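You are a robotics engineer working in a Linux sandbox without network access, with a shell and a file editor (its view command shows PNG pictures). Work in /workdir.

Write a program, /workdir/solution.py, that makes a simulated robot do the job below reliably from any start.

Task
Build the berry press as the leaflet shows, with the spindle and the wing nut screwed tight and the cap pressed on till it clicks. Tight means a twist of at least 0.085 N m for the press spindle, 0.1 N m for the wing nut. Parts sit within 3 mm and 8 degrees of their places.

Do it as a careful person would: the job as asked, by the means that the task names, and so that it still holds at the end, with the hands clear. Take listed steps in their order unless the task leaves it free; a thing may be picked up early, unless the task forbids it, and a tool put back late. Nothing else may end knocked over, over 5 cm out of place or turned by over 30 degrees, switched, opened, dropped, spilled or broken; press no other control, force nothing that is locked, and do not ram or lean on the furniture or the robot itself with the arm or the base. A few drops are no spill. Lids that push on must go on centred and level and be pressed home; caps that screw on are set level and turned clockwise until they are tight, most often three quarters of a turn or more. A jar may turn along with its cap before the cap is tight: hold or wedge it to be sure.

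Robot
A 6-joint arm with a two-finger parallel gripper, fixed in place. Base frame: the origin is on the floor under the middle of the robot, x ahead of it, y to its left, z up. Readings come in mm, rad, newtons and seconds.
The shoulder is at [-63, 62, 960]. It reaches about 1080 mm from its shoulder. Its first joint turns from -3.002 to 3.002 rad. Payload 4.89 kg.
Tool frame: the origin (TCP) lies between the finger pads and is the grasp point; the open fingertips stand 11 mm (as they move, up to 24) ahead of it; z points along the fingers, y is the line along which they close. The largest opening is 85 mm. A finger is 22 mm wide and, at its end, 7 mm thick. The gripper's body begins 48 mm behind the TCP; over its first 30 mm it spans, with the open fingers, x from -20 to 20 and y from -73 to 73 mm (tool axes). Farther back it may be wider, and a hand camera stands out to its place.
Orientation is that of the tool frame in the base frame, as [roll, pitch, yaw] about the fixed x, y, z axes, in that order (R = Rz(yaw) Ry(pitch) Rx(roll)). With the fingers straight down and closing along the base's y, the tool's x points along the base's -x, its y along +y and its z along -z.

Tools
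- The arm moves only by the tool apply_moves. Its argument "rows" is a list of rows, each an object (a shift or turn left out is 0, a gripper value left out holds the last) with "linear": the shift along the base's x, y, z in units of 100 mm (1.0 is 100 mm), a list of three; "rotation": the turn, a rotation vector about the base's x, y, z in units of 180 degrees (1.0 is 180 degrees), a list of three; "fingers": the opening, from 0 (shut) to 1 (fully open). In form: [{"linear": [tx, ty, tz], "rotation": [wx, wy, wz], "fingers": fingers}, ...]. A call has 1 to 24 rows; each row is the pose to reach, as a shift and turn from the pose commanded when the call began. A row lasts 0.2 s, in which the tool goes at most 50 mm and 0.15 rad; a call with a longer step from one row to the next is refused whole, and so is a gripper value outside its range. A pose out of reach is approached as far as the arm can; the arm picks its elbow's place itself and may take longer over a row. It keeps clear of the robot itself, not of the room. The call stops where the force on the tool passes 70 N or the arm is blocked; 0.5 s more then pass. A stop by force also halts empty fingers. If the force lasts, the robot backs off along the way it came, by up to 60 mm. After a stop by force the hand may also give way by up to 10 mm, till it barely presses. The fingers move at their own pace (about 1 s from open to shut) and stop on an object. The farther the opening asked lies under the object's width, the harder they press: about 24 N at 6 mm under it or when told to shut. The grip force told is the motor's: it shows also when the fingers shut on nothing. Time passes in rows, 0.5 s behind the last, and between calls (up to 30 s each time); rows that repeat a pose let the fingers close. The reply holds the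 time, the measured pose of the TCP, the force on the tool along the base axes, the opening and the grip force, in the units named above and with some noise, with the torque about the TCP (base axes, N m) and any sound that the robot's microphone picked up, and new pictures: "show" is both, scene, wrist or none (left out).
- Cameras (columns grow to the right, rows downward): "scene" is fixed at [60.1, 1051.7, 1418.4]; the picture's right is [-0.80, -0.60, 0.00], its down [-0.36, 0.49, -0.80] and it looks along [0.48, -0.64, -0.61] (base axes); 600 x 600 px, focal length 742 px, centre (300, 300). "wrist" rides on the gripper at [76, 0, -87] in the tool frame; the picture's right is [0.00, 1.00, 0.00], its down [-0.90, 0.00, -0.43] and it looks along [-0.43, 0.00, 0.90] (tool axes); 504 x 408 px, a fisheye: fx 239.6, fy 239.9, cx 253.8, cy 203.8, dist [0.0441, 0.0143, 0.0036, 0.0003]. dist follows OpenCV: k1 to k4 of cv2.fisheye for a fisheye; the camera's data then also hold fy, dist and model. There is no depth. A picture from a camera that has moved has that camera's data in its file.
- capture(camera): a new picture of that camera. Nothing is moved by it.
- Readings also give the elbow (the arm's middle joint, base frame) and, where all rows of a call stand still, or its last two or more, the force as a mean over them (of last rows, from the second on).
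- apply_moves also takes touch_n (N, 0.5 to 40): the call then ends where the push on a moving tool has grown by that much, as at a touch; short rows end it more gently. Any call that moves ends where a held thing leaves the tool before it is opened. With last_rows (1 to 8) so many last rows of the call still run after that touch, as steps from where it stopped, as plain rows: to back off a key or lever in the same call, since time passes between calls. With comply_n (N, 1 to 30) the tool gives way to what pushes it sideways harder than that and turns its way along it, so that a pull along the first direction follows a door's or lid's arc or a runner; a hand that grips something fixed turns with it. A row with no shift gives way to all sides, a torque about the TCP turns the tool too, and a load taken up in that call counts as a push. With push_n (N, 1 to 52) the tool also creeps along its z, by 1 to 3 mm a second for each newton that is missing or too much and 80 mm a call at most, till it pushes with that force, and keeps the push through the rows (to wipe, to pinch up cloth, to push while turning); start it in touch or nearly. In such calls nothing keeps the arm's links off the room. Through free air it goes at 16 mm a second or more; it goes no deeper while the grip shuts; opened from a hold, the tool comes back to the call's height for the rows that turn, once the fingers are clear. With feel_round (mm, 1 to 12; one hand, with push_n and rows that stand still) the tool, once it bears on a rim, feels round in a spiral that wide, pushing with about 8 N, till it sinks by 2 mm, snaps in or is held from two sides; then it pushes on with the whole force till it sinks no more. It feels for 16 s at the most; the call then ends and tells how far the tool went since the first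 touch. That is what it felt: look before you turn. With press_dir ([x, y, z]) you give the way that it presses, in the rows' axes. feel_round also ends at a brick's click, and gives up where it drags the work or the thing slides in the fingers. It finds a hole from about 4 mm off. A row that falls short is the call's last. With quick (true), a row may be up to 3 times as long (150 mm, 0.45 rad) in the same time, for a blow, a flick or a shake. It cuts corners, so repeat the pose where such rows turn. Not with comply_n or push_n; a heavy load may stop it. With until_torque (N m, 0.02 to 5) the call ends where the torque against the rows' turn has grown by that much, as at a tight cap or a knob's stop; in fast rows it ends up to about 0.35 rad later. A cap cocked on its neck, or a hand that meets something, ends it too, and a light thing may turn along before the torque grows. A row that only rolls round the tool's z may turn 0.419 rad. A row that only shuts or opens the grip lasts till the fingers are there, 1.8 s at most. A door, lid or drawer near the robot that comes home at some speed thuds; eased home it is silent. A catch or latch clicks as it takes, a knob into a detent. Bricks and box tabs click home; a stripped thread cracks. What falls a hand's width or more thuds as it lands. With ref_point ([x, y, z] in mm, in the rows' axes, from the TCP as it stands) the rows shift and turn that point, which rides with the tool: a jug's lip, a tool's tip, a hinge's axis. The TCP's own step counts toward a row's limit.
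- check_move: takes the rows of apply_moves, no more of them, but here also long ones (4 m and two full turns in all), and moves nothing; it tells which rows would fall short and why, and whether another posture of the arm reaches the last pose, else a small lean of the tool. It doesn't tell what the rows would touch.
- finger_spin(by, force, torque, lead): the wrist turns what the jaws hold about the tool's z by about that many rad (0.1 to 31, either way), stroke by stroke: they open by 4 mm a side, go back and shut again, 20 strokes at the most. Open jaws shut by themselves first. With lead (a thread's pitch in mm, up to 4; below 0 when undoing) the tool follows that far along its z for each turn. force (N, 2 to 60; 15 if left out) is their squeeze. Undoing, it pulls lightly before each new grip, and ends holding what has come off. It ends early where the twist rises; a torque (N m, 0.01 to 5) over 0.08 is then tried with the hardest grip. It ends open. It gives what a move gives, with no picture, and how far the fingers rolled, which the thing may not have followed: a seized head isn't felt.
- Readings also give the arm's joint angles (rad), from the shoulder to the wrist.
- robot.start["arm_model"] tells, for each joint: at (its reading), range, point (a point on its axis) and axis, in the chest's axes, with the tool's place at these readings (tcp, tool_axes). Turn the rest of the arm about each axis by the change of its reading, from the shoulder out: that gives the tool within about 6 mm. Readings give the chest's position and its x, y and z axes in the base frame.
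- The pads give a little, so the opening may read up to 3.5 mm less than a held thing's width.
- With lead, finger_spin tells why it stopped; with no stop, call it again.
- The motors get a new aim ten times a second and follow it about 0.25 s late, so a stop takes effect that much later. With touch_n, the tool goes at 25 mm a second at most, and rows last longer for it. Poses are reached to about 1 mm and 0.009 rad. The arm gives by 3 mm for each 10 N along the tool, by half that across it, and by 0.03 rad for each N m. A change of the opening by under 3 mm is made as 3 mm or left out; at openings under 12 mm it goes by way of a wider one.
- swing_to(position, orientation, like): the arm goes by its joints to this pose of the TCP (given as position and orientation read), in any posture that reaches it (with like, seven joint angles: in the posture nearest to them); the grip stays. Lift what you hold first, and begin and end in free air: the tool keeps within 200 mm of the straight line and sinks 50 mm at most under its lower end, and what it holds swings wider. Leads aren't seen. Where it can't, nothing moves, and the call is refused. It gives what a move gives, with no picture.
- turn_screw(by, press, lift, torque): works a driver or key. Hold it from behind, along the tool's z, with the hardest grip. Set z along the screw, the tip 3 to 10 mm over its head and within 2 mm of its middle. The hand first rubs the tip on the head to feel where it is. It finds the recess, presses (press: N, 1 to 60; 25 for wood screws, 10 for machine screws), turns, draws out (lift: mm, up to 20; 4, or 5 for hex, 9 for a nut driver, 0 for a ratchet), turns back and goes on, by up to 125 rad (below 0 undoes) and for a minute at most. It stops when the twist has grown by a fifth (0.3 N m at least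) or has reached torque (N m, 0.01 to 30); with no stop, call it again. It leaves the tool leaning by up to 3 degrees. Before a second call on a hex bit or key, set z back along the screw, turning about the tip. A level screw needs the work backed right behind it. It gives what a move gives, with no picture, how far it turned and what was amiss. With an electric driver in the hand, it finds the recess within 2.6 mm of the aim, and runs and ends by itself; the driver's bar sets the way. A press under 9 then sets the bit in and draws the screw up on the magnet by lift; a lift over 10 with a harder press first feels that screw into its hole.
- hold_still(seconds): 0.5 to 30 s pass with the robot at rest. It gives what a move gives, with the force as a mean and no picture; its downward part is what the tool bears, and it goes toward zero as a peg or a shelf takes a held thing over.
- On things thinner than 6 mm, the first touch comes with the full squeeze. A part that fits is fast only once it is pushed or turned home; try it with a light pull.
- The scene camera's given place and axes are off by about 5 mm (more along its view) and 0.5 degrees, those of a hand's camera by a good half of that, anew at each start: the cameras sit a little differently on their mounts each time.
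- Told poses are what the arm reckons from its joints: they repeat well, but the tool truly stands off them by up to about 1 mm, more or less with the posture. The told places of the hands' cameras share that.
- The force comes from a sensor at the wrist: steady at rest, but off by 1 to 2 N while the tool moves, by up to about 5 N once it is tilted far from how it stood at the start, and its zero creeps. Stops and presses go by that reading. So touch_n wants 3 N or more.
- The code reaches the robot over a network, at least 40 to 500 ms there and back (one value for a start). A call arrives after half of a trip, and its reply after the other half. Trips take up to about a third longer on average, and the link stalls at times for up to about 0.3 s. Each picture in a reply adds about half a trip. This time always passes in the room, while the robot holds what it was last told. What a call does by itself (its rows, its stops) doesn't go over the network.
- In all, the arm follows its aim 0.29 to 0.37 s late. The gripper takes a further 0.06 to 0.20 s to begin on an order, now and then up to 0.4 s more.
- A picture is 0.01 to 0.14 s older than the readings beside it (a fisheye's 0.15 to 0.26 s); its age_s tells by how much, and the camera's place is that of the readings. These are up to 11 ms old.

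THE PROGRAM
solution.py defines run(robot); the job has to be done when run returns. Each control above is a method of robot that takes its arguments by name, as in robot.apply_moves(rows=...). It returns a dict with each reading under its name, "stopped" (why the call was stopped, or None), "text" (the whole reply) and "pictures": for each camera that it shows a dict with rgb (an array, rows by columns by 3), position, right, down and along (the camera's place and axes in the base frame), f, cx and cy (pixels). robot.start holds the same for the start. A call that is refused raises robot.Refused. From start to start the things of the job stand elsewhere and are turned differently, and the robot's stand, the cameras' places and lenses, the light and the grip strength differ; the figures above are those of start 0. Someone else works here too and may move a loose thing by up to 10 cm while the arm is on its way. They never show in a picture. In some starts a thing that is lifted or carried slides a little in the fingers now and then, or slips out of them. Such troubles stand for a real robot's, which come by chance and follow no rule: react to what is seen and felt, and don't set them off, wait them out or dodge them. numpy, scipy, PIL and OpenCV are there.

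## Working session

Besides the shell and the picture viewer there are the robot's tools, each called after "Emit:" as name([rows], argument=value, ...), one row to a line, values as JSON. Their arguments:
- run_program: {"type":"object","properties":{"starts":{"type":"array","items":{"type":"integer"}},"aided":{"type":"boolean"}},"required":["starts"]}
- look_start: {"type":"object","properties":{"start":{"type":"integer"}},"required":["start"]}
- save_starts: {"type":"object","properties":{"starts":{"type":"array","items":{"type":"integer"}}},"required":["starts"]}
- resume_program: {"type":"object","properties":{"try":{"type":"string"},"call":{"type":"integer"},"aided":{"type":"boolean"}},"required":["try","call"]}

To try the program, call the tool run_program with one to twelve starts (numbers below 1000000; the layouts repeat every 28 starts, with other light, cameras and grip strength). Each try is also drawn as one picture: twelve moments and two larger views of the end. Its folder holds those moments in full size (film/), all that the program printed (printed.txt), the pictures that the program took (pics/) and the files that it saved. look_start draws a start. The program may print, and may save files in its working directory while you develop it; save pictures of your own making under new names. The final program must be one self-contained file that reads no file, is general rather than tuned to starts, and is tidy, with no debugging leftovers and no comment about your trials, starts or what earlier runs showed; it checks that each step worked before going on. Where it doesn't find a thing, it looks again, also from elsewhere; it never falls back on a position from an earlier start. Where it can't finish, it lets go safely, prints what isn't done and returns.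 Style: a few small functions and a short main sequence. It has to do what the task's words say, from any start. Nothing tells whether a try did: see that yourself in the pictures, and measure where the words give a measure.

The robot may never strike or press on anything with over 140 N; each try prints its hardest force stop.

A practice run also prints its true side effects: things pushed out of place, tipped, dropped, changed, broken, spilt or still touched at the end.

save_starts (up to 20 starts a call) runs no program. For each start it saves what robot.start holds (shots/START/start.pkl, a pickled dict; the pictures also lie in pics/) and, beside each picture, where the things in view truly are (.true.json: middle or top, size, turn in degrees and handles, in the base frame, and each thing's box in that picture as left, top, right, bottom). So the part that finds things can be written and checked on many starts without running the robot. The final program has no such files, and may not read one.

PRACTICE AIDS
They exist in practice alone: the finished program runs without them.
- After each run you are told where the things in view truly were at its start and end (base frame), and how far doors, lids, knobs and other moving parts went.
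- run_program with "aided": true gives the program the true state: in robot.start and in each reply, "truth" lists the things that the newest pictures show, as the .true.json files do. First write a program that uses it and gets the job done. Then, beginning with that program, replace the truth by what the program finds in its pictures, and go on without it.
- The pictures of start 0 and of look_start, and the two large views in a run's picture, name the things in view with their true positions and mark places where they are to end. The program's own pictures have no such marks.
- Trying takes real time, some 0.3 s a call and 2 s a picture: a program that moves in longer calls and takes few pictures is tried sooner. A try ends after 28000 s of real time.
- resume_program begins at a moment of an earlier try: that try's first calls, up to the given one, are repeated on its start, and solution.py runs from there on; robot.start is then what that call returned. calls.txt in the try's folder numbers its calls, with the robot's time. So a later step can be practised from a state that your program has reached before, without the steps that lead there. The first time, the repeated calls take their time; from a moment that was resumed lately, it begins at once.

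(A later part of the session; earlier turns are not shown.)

View /workdir/w/a.png

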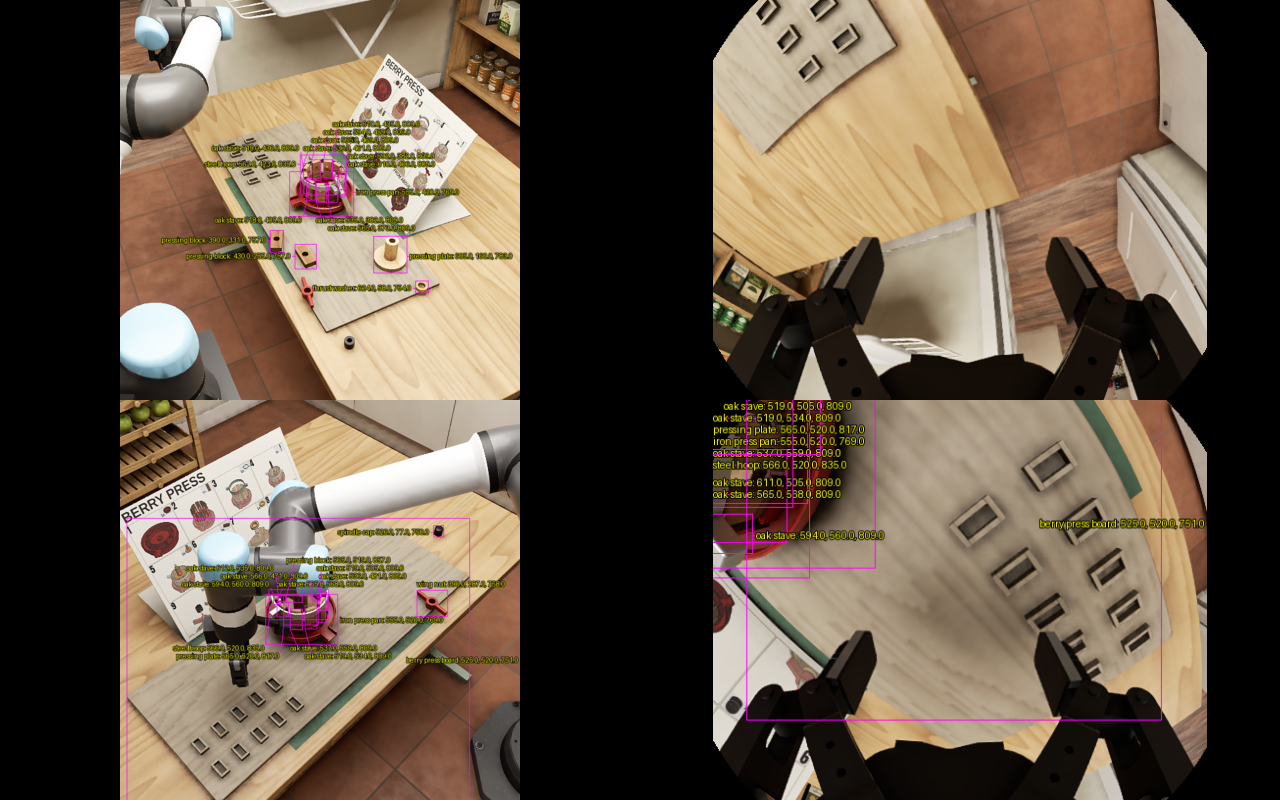

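```bash
cd /workdir && wc -l src/*.py && cat src/6_build.py
```

```text
  129 src/1_geometry.py
  160 src/2_parts.py
  324 src/3_vision.py
  114 src/4_arm.py
  234 src/5_bench.py
  341 src/6_build.py
 1302 total


# ---------------------------------------------------------------- picking and placing

SPINDLE_TWIST, NUT_TWIST = 0.12, 0.18       # N m, with a margin over what the task asks


@dataclass
class Grip:
    """The tool's poses that take a part and set it down, and the width between the fingers."""
    here: np.ndarray
    there: np.ndarray
    width: float
    cost: float


def crowding(bench, part, pose, width):
    """A cost for how near the open hand comes to other things than the part."""
    gaps = bench.gaps(pose, width + SLACK, 10, part)
    return 0.5 * ((10 - gaps) ** 2).sum() + 500 * (0.8 - gaps).clip(0).sum()


def is_awkward(bench, part, grip, margin=0):
    costs = [crowding(bench, part, pose, grip.width + 2 * margin) for pose in (grip.here, raised(grip.there, 10))]
    return grip.cost + strain(grip.here) + sum(costs) > AWKWARD


def easiest_way(seat, period, in_hand):
    """Of the turns at which a part fits its seat, the one that the arm reaches best."""
    ways = [seat @ spin(turn) for turn in np.arange(0, 2 * PI, period or PI / 6)]
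    return min(ways, key=lambda way: strain(raised(way @ inv(in_hand), 60)))


def grips_for_seats(part, seats, leans=None):
    """Ways to take an upright part to any of the seats. A tall one that leans is best taken so that it can't swing."""
    for hold, seat in product(part.kind.holds, seats):
        for yaw, lean in product(hold.yaws, hold.leans if leans is None else leans):
            tips = frame(hold.tips + 11 * abs(np.sin(lean)) * UP, yaw * UP) @ frame(turn=(0, lean, 0))
            grip = tips @ frame(fingertips(hold.width) * UP) @ DOWN
            there = easiest_way(seat, part.kind.period, inv(grip)) @ grip
            swing = abs((part.pose @ spin(yaw))[2, 0]) if part.kind.holder else 0
            yield Grip(part.pose @ grip, there, hold.width, hold.cost + 60 * abs(lean) + 400 * swing)


def grip_that_turns(part, tips, lean, place, turn, width, cost):
    """A grip with the fingertips at a pose, leaning along its x, that sets the part down turned back by so much."""
    tips = raised(tips, max(part.bottom + 1.5 + 11 * abs(np.sin(lean)) - tips[2, 3], 0))
    here = tips @ frame(turn=(0, lean, 0)) @ frame(fingertips(width) * UP) @ DOWN
    turned = frame(turn=(0, -turn, 0)) @ inv(tips)
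    after = Thing(part.kind, turned @ part.pose)
    there = place @ shifted(turned, (*-after.middle[:2], -after.bottom)) @ here
    return [Grip(here @ spin(roll), there @ spin(roll), width, cost + 20 * (lean * np.cos(roll) > 0.6))
            for roll in (0, PI)]


def level_hold(part):
    """The hold on a fallen part at which the fingers close level."""
    return min(part.kind.holds, key=lambda hold: round(abs((part.pose @ spin(hold.yaws[0]))[2, 1])))


def grips_for_turning(part, places):
    """Ways to turn a fallen part toward upright, leaning one way to take it and the other to set it down.
    The wing nut can't turn far enough for that: it is set on a wing, past its balance."""
    kind, hold = part.kind, level_hold(part)
    turn = min(part.slant - kind.rests[kind.rests.index(part.tilt) - 1], 2.0)
    for yaw, lean in product([0] if part.lies else hold.yaws, (0.7, 0.87)):
        tips = frame(apply(part.pose, kind.waist * UP), (part.heading + yaw) * UP)
        for place in (place @ spin(way) for place in places for way in (hold.yaws if kind.holder else ANY_YAW)):
            yield from grip_that_turns(part, tips, lean, place, turn, hold.width, norm(turn_of(inv(place) @ tips)))


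def grips_for_laying(bench, part):
    """Ways to lay a fallen part on a free place, pointing so that the hand can come at it to turn it."""
    def effort(place):
        hand = place @ frame(20 * UP, (0, 0.8, 0)) @ frame(30 * UP) @ DOWN @ spin(PI)
        return strain(hand) + crowding(bench, part, hand, width)

    free, width = bench.free_place(part), level_hold(part).width
    place = min((frame(free, yaw * UP) for yaw in ANY_YAW), key=effort)
    holds = (0, -5, 0), (PI / 2, -5, 0) if part.lies else (0, 3.5, 60)
    for (across, height, cost), lean in product(holds, np.arange(-0.6, 0.7, 0.3)):
        tips = frame(part.middle + height * UP, (part.heading + across) * UP)
        yield from grip_that_turns(part, tips, lean, place @ spin(across), 0,
                                   part.kind.height if across else width, cost + 60 * abs(lean))


def choose_grip(bench, part, grips):
    """The grip with most room and ease at both ends of its way, preferring one that has not been tried."""
    def effort(grip):
        at_end = max(strain(grip.there), strain(raised(grip.there, 60)))
        return grip.cost + strain(grip.here) + strain(raised(grip.here, lift)) + at_end

    lift, least, choice = np.ptp(part.points[:, 2]) + 20, np.inf, None
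    for cost, grip in sorted(((effort(grip), grip) for grip in grips), key=lambda pair: pair[0]):
        if cost < least:
            cost += sum(crowding(bench, part, pose, grip.width) for pose in (grip.here, grip.there))
            cost += 40 * sum(apart(gripper(0), grip.here, tried) < 15 for tried in bench.tried)
            least, choice = (cost, grip) if cost < least else (least, choice)
    return choice


def pick(bench, part, grip):
    arm, name, width = bench.arm, part.kind.name, grip.width
    bench.tried.append(grip.here)
    above = grip.here @ frame((apply(inv(grip.here), part.points)[:, 2].min() - fingertips(width) - 12) * UP)
    bench.travel(above, width + SLACK)
    if not bench.has_stayed(part, arm.view()):
        raise Trouble(f"the {name} has moved")
    short = arm.feel_to(grip.here)
    if arm.reply["stopped"]:
        arm.move(raised(arm.pose, 1.5))
    if short < 3:
        arm.set_fingers(0)
    if short >= 3 or abs(arm.opening - width) > 3:
        part.score = 0
        raise Trouble(f"the fingers missed the {name}")
    in_hand = frame((inv(arm.pose) @ grip.here)[:3, 3] * (1, 0, 1)) @ inv(grip.here) @ part.pose
    if not part.has_heading:
        in_hand = in_hand @ spin(np.arctan2(-in_hand[1, 0], in_hand[1, 1]))
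    bench.loose.remove(part)
    bench.load = Load(part.kind, in_hand, width=width, taken_at=arm.pose)
    arm.move(raised(grip.here, 20), step=10)
    bench.check_load()


def lower(bench, goal, near_enough=5, at_worst=0):
    """Lowers the held part to the goal; where it catches, pushes gently and then feels round for the way in."""
    arm, goal = bench.arm, goal.copy()
    for feel in ({}, {"feel_round": 4}, {}, {"feel_round": 6}):
        short = arm.feel_to(raised(goal, -3)) - 3
        bench.check_load()
        if short > 2.5 and arm.reply["stopped"]:
            arm.press(10, press_dir=[0, 0, -1], **feel)
            goal[:2, 3], short = arm.pose[:2, 3], arm.pose[2, 3] - goal[2, 3]
        if short < near_enough:
            break
    bench.check_load()
    if short >= max(near_enough, at_worst):
        raise Trouble(f"the {bench.load.kind.name} did not go in")


def release(bench, width):
    bench.unload(bench.arm.pose)
    bench.arm.set_fingers(width + SLACK)
    bench.rise()


def set_down(bench, pose):
    bench.travel(raised(pose, SLIDE + 12))
    lower(bench, pose, at_worst=SLIDE)
    release(bench, bench.load.width)


def fetch(bench, kind, seat):
    """Takes a part: of those that stand, the farthest. One that has fallen over or is awkward to take
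    is first stood on a better place."""
    for _ in range(8):
        parts = [part for part in bench.loose if part.kind is kind]
        if not parts:
            raise Stuck(f"no {kind.name} was found")
        part = max(parts, key=lambda part: (part.score > 0, not part.tilt, norm(part.at - SHOULDER)))
        if part.score == 0:
            bench.locate_neighbours(part)
        bench.locate(part)
        if not part.tilt:
            grip = choose_grip(bench, part, grips_for_seats(part, [bench.pan.pose @ seat]))
            if not is_awkward(bench, part, grip):
                return pick(bench, part, grip)
            leans = np.arange(-0.6, 0.7, 0.15)
            grip = choose_grip(bench, part, grips_for_seats(part, bench.standing_places(part), leans))
        elif any(other.score > 0 and not other.tilt for other in parts):
            continue
        else:
            grip = choose_grip(bench, part, grips_for_turning(part, bench.standing_places(part)))
            if is_awkward(bench, part, grip, 3):
                grip = choose_grip(bench, part, grips_for_laying(bench, part))
        pick(bench, part, grip)
        set_down(bench, grip.there)
    raise Stuck(f"the {kind.name} could not be stood up")


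def line_up(bench, seat, period):
    """Brings the held part over its seat, sure that the pan is still there; gives the tool's pose that sets it in."""
    for _ in range(4):
        way = easiest_way(bench.pan.pose @ seat, period, bench.load.pose)
        goal, lift = way @ inv(bench.load.pose), bench.pan.points[:, 2].max() + 14 - way[2, 3]
        bench.travel(raised(goal, lift))
        if bench.has_stayed(bench.pan, bench.arm.view()):
            bench.arm.move(raised(goal, lift - 4))
            return goal
        bench.locate(bench.pan)
    raise Trouble("the pan keeps moving")


def sits_at(bench, part, seat):
    """Looks whether a part that was let go sits at its seat."""
    expected = Thing(part.kind, bench.pan.pose @ seat)
    views, others = bench.close_views(expected), bench.things(but=part)
    if part.kind is NUT:    # its wings may point any way
        expected = best(rated(views, Thing(NUT, expected.pose @ spin(turn)), others) for turn in np.arange(0, PI, 0.05))
    found = fit(views, expected, (1, 1, 5, 2, 2, 8 * part.has_heading), others, 6)
    part.pose, miss = found.pose if found.score > SEEN else on_board(found.pose), inv(expected.pose) @ found.pose
    return found.score > SEEN and norm(miss[:3, 3]) < 3 and norm(turn_of(miss)) < 0.13


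# ---------------------------------------------------------------- the steps of the leaflet

def set_on(bench, seat, near_enough=8):
    lower(bench, line_up(bench, seat, bench.load.kind.period), near_enough)
    release(bench, bench.load.width)


def slide_on(bench, seat):
    """For the plate, whose last few millimetres the palm can't follow past the spindle."""
    set_on(bench, raised(seat, 10))


def start_thread(bench, seat, near_enough=5):
    """Sets the held part on its thread and gives it half a turn, till a light pull shows that it has caught."""
    arm, pan, load = bench.arm, bench.pan, bench.load
    for aside in (0, 0), (1.5, 0), (-1.5, 0), (0, 1.5), (0, -1.5), (3.5, 0), (-3.5, 0), (0, 3.5), (0, -3.5):
        wound_up = bearing(pan.at) + PI / 2 - yaw_of(pan.pose) + yaw_of(DOWN @ load.pose)
        lower(bench, line_up(bench, seat @ frame((*aside, 0), wound_up * UP), 2 * PI), near_enough)
        arm.follow(between(arm.aim, arm.aim @ load.pose @ spin(PI) @ inv(load.pose)), push_n=5)
        came_off = arm.move(raised(arm.pose, 10), step=1.2, touch_n=max(arm.reply["wrist_force"][2], 0) + 6)
        bench.check_load()
        if not came_off:
            return bench.unload(arm.pose)
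    raise Trouble(f"the {load.kind.name} did not catch its thread")


def screw_spindle(bench, seat):
    arm, width = bench.arm, bench.load.width
    start_thread(bench, raised(seat, 5.5), SLIDE)
    for _ in range(6):
        arm.call("finger_spin", by=15, force=15, torque=SPINDLE_TWIST, lead=1.0)
        if "torque" in str(arm.reply["stopped"]):
            return release(bench, width)
        if arm.opening < width - 5:
            break
    raise Stuck("the spindle did not come tight")


def turn_till_tight(arm, goal):
    """Rolls the hand on to the goal; tells whether the nut came tight on the way."""
    at_rest = arm.reply["torque"][2]
    if arm.move(goal, turn=0.39, until_torque=NUT_TWIST):
        return False
    for _ in range(12):     # a fast turn springs back after its stop, so the rest goes in small steps
        arm.follow([arm.aim @ spin(0.1)] * 2)
        if arm.reply["torque"][2] - at_rest > NUT_TWIST:
            return True
    return False


def screw_nut(bench, seat):
    """Half a turn at a time, lifting the open fingers over the wings to go back."""
    arm, load, pan = bench.arm, bench.load, bench.pan
    start_thread(bench, raised(seat, 9.4))
    half_turn = pan.pose @ spin(PI) @ inv(pan.pose)
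    home = tool(apply(pan.pose @ seat, [0, 0, 2 + fingertips(load.width)]), bearing(pan.at) + PI / 2)
    for stroke in range(1, 20):
        grip = raised(home, max(9.4 - 0.75 * stroke, 0.75))
        arm.set_fingers(load.width + SLACK)
        arm.move(raised(half_turn @ grip, 30))
        arm.move(raised(grip, 30), turn=0.39)
        arm.move(grip)
        arm.set_fingers(0)
        if turn_till_tight(arm, raised(half_turn @ grip, -0.75)):
            return release(bench, load.width)
    raise Stuck("the wing nut did not come tight")


def press_cap(bench, seat):
    """Sets the cap on the spindle's tip, then presses it with the shut fingertips till it clicks."""
    arm = bench.arm
    arm.clicked = False
    set_on(bench, raised(seat, 2), 5)
    top = tool(apply(bench.pan.pose @ seat, [0, 0, 18.5 + fingertips(0)]), bearing(bench.pan.at))
    arm.move(raised(top, 20))
    arm.set_fingers(0)
    arm.feel_to(raised(top, -2))
    for force in (15, 30, 42, 52):
        if force <= 30 or not arm.clicked:
            arm.press(force)
    arm.move(raised(arm.pose, 60))
    if not arm.clicked:
        raise Stuck("the cap did not click")


def leaflet_steps():
    """Each part, its seat in the pan's frame and how it is fitted. Every other stave goes in first, to leave room."""
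    sockets = [spin(k * PI / 5) @ frame((48.35, 0, 24)) for k in (0, 2, 4, 6, 8, 1, 3, 5, 7, 9)]
    stack = [(HOOP, 78, 0, set_on), (SPINDLE, 24, 0, screw_spindle), (PLATE, 34, 0, slide_on),
             (BLOCK, 100, 0, set_on), (BLOCK, 114, PI / 2, set_on), (WASHER, 128, 0, set_on),
             (NUT, 136, 0, screw_nut), (CAP, 153, 0, press_cap)]
    return ([(STAVE, seat, set_on) for seat in sockets]
            + [(kind, frame(height * UP, yaw * UP), action) for kind, height, yaw, action in stack])


def install(bench, kind, seat, action):
    """Fetches a part and fits it; after a mishap, tries again with a new grip."""
    for _ in range(8):
        try:
            if bench.load:
                set_down(bench, bench.load.taken_at)
                bench.locate(bench.pan)
            fetch(bench, kind, seat)
            action(bench, seat)
            if sits_at(bench, bench.loose[-1], seat):
                return bench.build_in(bench.loose[-1], seat)
            raise (Trouble if action in (set_on, slide_on) else Stuck)(f"the {kind.name} is not at its seat")
        except Trouble as trouble:
            print(f"Trying again: {trouble}.")
            bench.back_off()
    raise Stuck(f"the {kind.name} could not be fitted")


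def let_go(bench):
    """Sets down what the hand still holds: where it was taken, or else right under the hand."""
    try:
        bench.back_off()
        if bench.load:
            set_down(bench, bench.load.taken_at)
    except (Trouble, Stuck, bench.arm.robot.Refused):
        if bench.load:
            bench.arm.feel_to(raised(bench.arm.pose, -200))
            release(bench, bench.load.width)


def run(robot):
    bench, steps = Bench(robot), leaflet_steps()
    try:
        bench.take_stock()
        while steps:
            install(bench, *steps[0])
            steps.pop(0)
        print("The press is built.")
    except (Trouble, Stuck, robot.Refused) as reason:
        print(f"Stopped: {reason}. Not done: {', '.join(kind.name for kind, _, _ in steps)}.")
        let_go(bench)
```

```bash
cd /workdir && cat src/1_geometry.py src/2_parts.py
```

```text
"""Builds the berry press: parts are found by fitting their edges to the wrist camera's pictures."""
from dataclasses import dataclass
from functools import cached_property, lru_cache
from itertools import islice, product

import cv2
import numpy as np
from numpy.linalg import inv, norm
from scipy.spatial.transform import Rotation

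PI = np.pi
UP = np.array([0.0, 0.0, 1.0])


# ---------------------------------------------------------------- geometry (mm, rad, 4 x 4 poses)

def frame(at=(0, 0, 0), turn=(0, 0, 0)):
    pose = np.eye(4)
    pose[:3, :3], pose[:3, 3] = Rotation.from_rotvec(turn).as_matrix(), at
    return pose


def spin(angle):
    return frame(turn=angle * UP)


def shifted(pose, by):
    return frame(by) @ pose


def raised(pose, height):
    return shifted(pose, height * UP)


def apply(pose, points):
    return np.asarray(points) @ pose[:3, :3].T + pose[:3, 3]


def turn_of(pose):
    return Rotation.from_matrix(pose[:3, :3]).as_rotvec()


def wrap(angle, period=2 * PI):
    return (angle + period / 2) % period - period / 2


def lean_of(axis):
    """The rotation vector that takes the vertical to this axis."""
    about = np.cross(UP, axis)
    return about / max(norm(about), 1e-9) * np.arctan2(norm(about), axis[2])


def yaw_of(pose):
    return turn_of(frame(turn=-lean_of(pose[:3, 2])) @ pose)[2]


def ring(radius):
    angles = np.linspace(0, 2 * PI, int(16 + radius), endpoint=False)
    return radius / np.cos(angles[1] / 2) * np.c_[np.cos(angles), np.sin(angles)]


def oblong(x0, x1, y0, y1, yaw=0.0):
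    return np.array([(x0, y0), (x1, y0), (x1, y1), (x0, y1)]) @ spin(yaw)[:2, :2].T


class Prism:
    """A convex outline, perhaps with a hole, drawn out from z0 to z1."""

    def __init__(self, outline, z0, z1, hole=None, top_only=False):
        self.outline, self.z0, self.z1, self.inner, self.top_only = outline, z0, z1, hole, top_only
        self.normals, self.offsets = self.sides(outline)
        self.hole = None if hole is None else self.sides(hole)
        self.spacing = np.clip(np.ptp(outline, axis=0).max() / 12, 2.5, 15)
        rims = [(np.c_[o, np.full(len(o), z)]) for o in (outline, hole) if o is not None
                for z in ([z1] if top_only else [z0, z1])]
        self.rims = np.vstack([self.along(a, b) for rim in rims for a, b in zip(rim, np.roll(rim, -1, 0))])

    def placed(self, pose):
        """The same solid at an upright pose."""
        outline, hole = (o if o is None else o @ pose[:2, :2].T + pose[:2, 3] for o in (self.outline, self.inner))
        return Prism(outline, self.z0 + pose[2, 3], self.z1 + pose[2, 3], hole, self.top_only)

    @staticmethod
    def sides(outline):
        step = np.roll(outline, -1, 0) - outline
        normals = np.c_[step[:, 1], -step[:, 0]] / norm(step, axis=1)[:, None]
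        return normals, (normals * outline).sum(1)

    def along(self, a, b):
        count = max(1, round(norm(b - a) / self.spacing))
        points = a + (b - a) * (np.arange(count)[:, None] + 0.5) / count
        return np.c_[points, np.tile((b - a) / norm(b - a), (count, 1))]

    def uprights(self, corners):
        return [self.along(np.r_[corner, self.z0], np.r_[corner, self.z1]) for corner in corners]

    def edges(self, eye):
        """Points and directions of the edges and the silhouette."""
        facing = self.normals @ eye[:2] > self.offsets
        sharp = (facing != np.roll(facing, 1)) | (len(facing) == 4)
        return np.vstack([self.rims] + self.uprights([] if self.top_only else self.outline[sharp]))

    def hides(self, points, eye, slack=0.2):
        ray = eye - points
        rate = np.c_[ray[:, :2] @ self.normals.T, ray[:, 2], -ray[:, 2]] + 1e-9
        reach = -(self.excess(points) + slack) / rate
        enter = np.where(rate < 0, reach, 0).max(1).clip(0)
        leave = np.where(rate > 0, reach, 1).min(1).clip(None, 1)
        if self.hole is None:
            return enter < leave
        walls = [((points + ray * t[:, None])[:, :2] @ self.hole[0].T - self.hole[1]).max(1) for t in (enter, leave)]
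        return (enter < leave) & (np.maximum(*walls) > slack)

    def excess(self, points):
        return np.c_[points[:, :2] @ self.normals.T - self.offsets, points[:, 2] - self.z1, self.z0 - points[:, 2]]

    def distance(self, points):
        outside = self.excess(points).max(1)
        if self.hole is None:
            return outside
        return np.maximum(outside, (self.hole[1] - points[:, :2] @ self.hole[0].T).min(1))


def tube(radius, bore, z0, z1, **options):
    return Prism(ring(radius), z0, z1, ring(bore) if bore else None, **options)


def box(x0, x1, half_width, z0, z1, **options):
    return Prism(oblong(x0, x1, -half_width, half_width), z0, z1, **options)


# ---------------------------------------------------------------- the kit (origins: middle of the underside)

TABLE_TOP, BOARD_TOP = 740.0, 750.0
AWKWARD = 200       # the cost from which a grip only serves to move a part to a better place


@dataclass(frozen=True)
class Hold:
    """Where the fingertips go on a part, the width between them, and the yaws of the tool that fit there."""
    tips: tuple
    width: float
    yaws: tuple = (0, PI)
    cost: float = 0.0
    leans: tuple = (0, -0.2, 0.2, -0.4, 0.4)


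@dataclass(eq=False)
class Kind:
    name: str
    solids: list
    period: float = 0.0             # the turn about z after which it looks the same; 0 if it is round
    holds: tuple = ()
    leans: tuple = ()               # tilts at which it may rest against the board's edge
    holder: Prism = None            # what it stands in on the board
    rests: tuple = (0,)             # tilts about its y at which it can rest: upright, on its side, upside down
    waist: float = 0.0              # the height at which it is taken to be turned up

    @cached_property
    def points(self):
        boxes = [solid for solid in self.solids if len(solid.outline) == 4]
        corners = [np.insert(solid.outline, 2, z, 1) for solid in boxes for z in (solid.z0, solid.z1)]
        uprights = [edge[:, :3] for solid in boxes for edge in solid.uprights(solid.outline)]
        return np.vstack(corners + [solid.rims[:, :3] for solid in self.solids] + uprights)

    @cached_property
    def radius(self):
        return norm(self.points, axis=1).max()

    @cached_property
    def height(self):
        return self.points[:, 2].max()


@dataclass(eq=False)
class Thing:
    kind: Kind
    pose: np.ndarray
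    score: float = 1.0              # how much of its outline the pictures showed; 0 once its place is in doubt

    @property
    def at(self):
        return self.pose[:3, 3]

    @property
    def points(self):
        return apply(self.pose, self.kind.points)

    @property
    def middle(self):
        return apply(self.pose, self.kind.height / 2 * UP)

    @property
    def bottom(self):
        return min(self.points[:, 2].min(), self.at[2])

    @property
    def slant(self):
        return np.arccos(self.pose[2, 2].clip(-1, 1))

    @property
    def tilt(self):
        return min(self.kind.rests, key=lambda rest: abs(rest - self.slant))

    @property
    def lies(self):
        return 0 < self.tilt < PI

    @property
    def heading(self):
        x, y = self.pose[:2, 2] if self.lies else (self.pose[1, 1], -self.pose[0, 1])
        return np.arctan2(y, x)

    @property
    def has_heading(self):
        return self.kind.period > 0 or self.lies


ANY_YAW = tuple(np.arange(12) * PI / 6)
SOCKETS = [Prism(oblong(41, 55.7, -13.8, 13.8, k * PI / 5), 24, 39, oblong(43.2, 53.5, -11.6, 11.6, k * PI / 5),
                 top_only=True) for k in range(10)]
SPOUT = [Prism(oblong(x - 1.3, x + 1.3, -93.5, -74), 20, 33.7, top_only=True) for x in (-12.7, 12.7)]
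RIM_AND_BOSS = [tube(74.3, 70.7, 0, 34, top_only=True), tube(11.4, 5, 20, 34, top_only=True)]
PAN = Kind("pan", RIM_AND_BOSS + SPOUT + SOCKETS, 2 * PI)
STAVE = Kind("stave", [box(-4.5, 4.5, 11, 0, 68), box(-2.5, 2.5, 9, 68, 70, top_only=True),
                       box(-8.5, 8.5, 2.5, 48, 53, top_only=True)], PI,
             (Hold((0, 0, 56), 22, cost=5), Hold((0, 0, 56), 9, (PI / 2, -PI / 2))),
             holder=box(-9, 9, 16, 0, 8, top_only=True), rests=(0, 1.49), waist=60)
HOOP = Kind("hoop", [tube(58, 55, 0, 14), box(57, 80, 6, 0, 14), box(-80, -57, 6, 0, 14)], PI,
            (Hold((71, 0, 2), 12, (0,)), Hold((-71, 0, 2), 12, (PI,)),      # best with the camera over the ring
             Hold((71, 0, 2), 12, (PI,), 80), Hold((-71, 0, 2), 12, (0,), 80)))
SPINDLE = Kind("spindle", [tube(4, 0, 0, 12), tube(7, 0, 12, 130), tube(4, 0, 130, 139)], 0,
               (Hold((0, 0, 88), 14, ANY_YAW, leans=(0,)),), holder=tube(14, 0, 0, 12))
PLATE = Kind("plate", [tube(38.5, 0, 0, 12), tube(15, 7.5, 12, 66)], 0,
             (Hold((0, 0, 52), 29.5, ANY_YAW, leans=(0,)),), leans=(0.16,))
BLOCK = Kind("block", [Prism(oblong(-30, 30, -14, 14), 0, 14, ring(7.6))], PI,
             (Hold((0, 0, 2), 28), Hold((0, 0, 2), 60, (PI / 2, -PI / 2), 100)))
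WASHER = Kind("washer", [tube(14, 7.6, 0, 8)], 0, (Hold((0, 0, 1.5), 27.5, ANY_YAW),), leans=(0.45, 0.75))
NUT = Kind("wing nut", [tube(13, 7.6, 0, 16), box(12, 41, 3.5, 4, 15), box(-41, -12, 3.5, 4, 15)], PI,
           tuple(Hold((0, 0, z), 26, cost=cost, leans=(0,)) for z, cost in ((2, 0), (5, 30), (11.5, AWKWARD))),
           rests=(0, PI), waist=6)
CAP = Kind("cap", [tube(10.5, 0, 0, 18.5)], 0, (Hold((0, 0, 6), 21.6, ANY_YAW),), rests=(0, PI / 2, PI), waist=9.25)
KIT = {HOOP: 1}, {SPINDLE: 1}, {PLATE: 1}, {STAVE: 10}, {BLOCK: 2}, {NUT: 1, CAP: 1, WASHER: 1}   # lookalikes together

TABLE = Thing(Kind("table", [box(0, 1400, 1400, -40, 0, top_only=True)]), frame(TABLE_TOP * UP))
BOARD = Kind("board", [box(-143.5, 143.5, 368, -40, 10, top_only=True)], PI)
LEAFLET = Kind("leaflet", [box(0.47 * z - 125, 125, 250, z, z + 25) for z in range(0, 250, 25)])


def fingertips(opening):
    """How far the fingertips stand ahead of the TCP."""
    return np.interp(opening, [0, 20, 40, 60, 85], [24, 23.7, 22, 19, 11])


@lru_cache
def gripper(opening):
    tip, inner = fingertips(opening), opening / 2
    halves = [(11, inner, inner + 8, tip - 22, tip), (11, inner, inner + 15, tip - 40, tip - 22),
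              (14, inner + 2, inner + 34, tip - 60, tip - 38), (19, inner + 2, max(inner + 30, 64), -70, tip - 58)]
    fingers = [Prism(oblong(-x, x, y0, y1, yaw), z0, z1) for x, y0, y1, z0, z1 in halves for yaw in (0, PI)]
    return Kind("gripper", fingers + [box(-20, 20, 45, -80, -48), box(-58, 50, 45, -290, -80)])


CAMERA = Kind("camera", [box(45, 98, 16, -115, -83)])
WRIST = Kind("wrist", [Prism(oblong(-150, 0, -190, 55), -50, 50)])


def gap(a, b, enough):
    """About the least distance between two things, if it is under enough."""
    least = enough
    for p, q in ((a, b), (b, a)):
        points, (low, high) = apply(inv(q.pose), p.points), (q.kind.points.min(0), q.kind.points.max(0))
        points = points[((points > (*low[:2] - enough, -np.inf)) & (points < high + enough)).all(1)]
        if len(points):
            least = min(least, *(solid.distance(points).min() for solid in q.kind.solids))
    return least


def apart(kind, pose, other):
    """How far any point of a part moves from one pose to the other."""
    return norm(apply(pose - other, kind.points), axis=1).max()


def overlap(a, b):
    """Whether the middle of one thing lies on the other, as seen from above."""
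    def covers(thing, solid, place):
        height = apply(thing.pose, (solid.z0 + solid.z1) / 2 * UP)[2]
        return solid.distance(apply(inv(thing.pose), [(*place[:2], height)])) < (2 if a.lies or b.lies else 8)
    return any(covers(p, solid, q.middle) for p, q in ((a, b), (b, a)) for solid in p.kind.solids)
```

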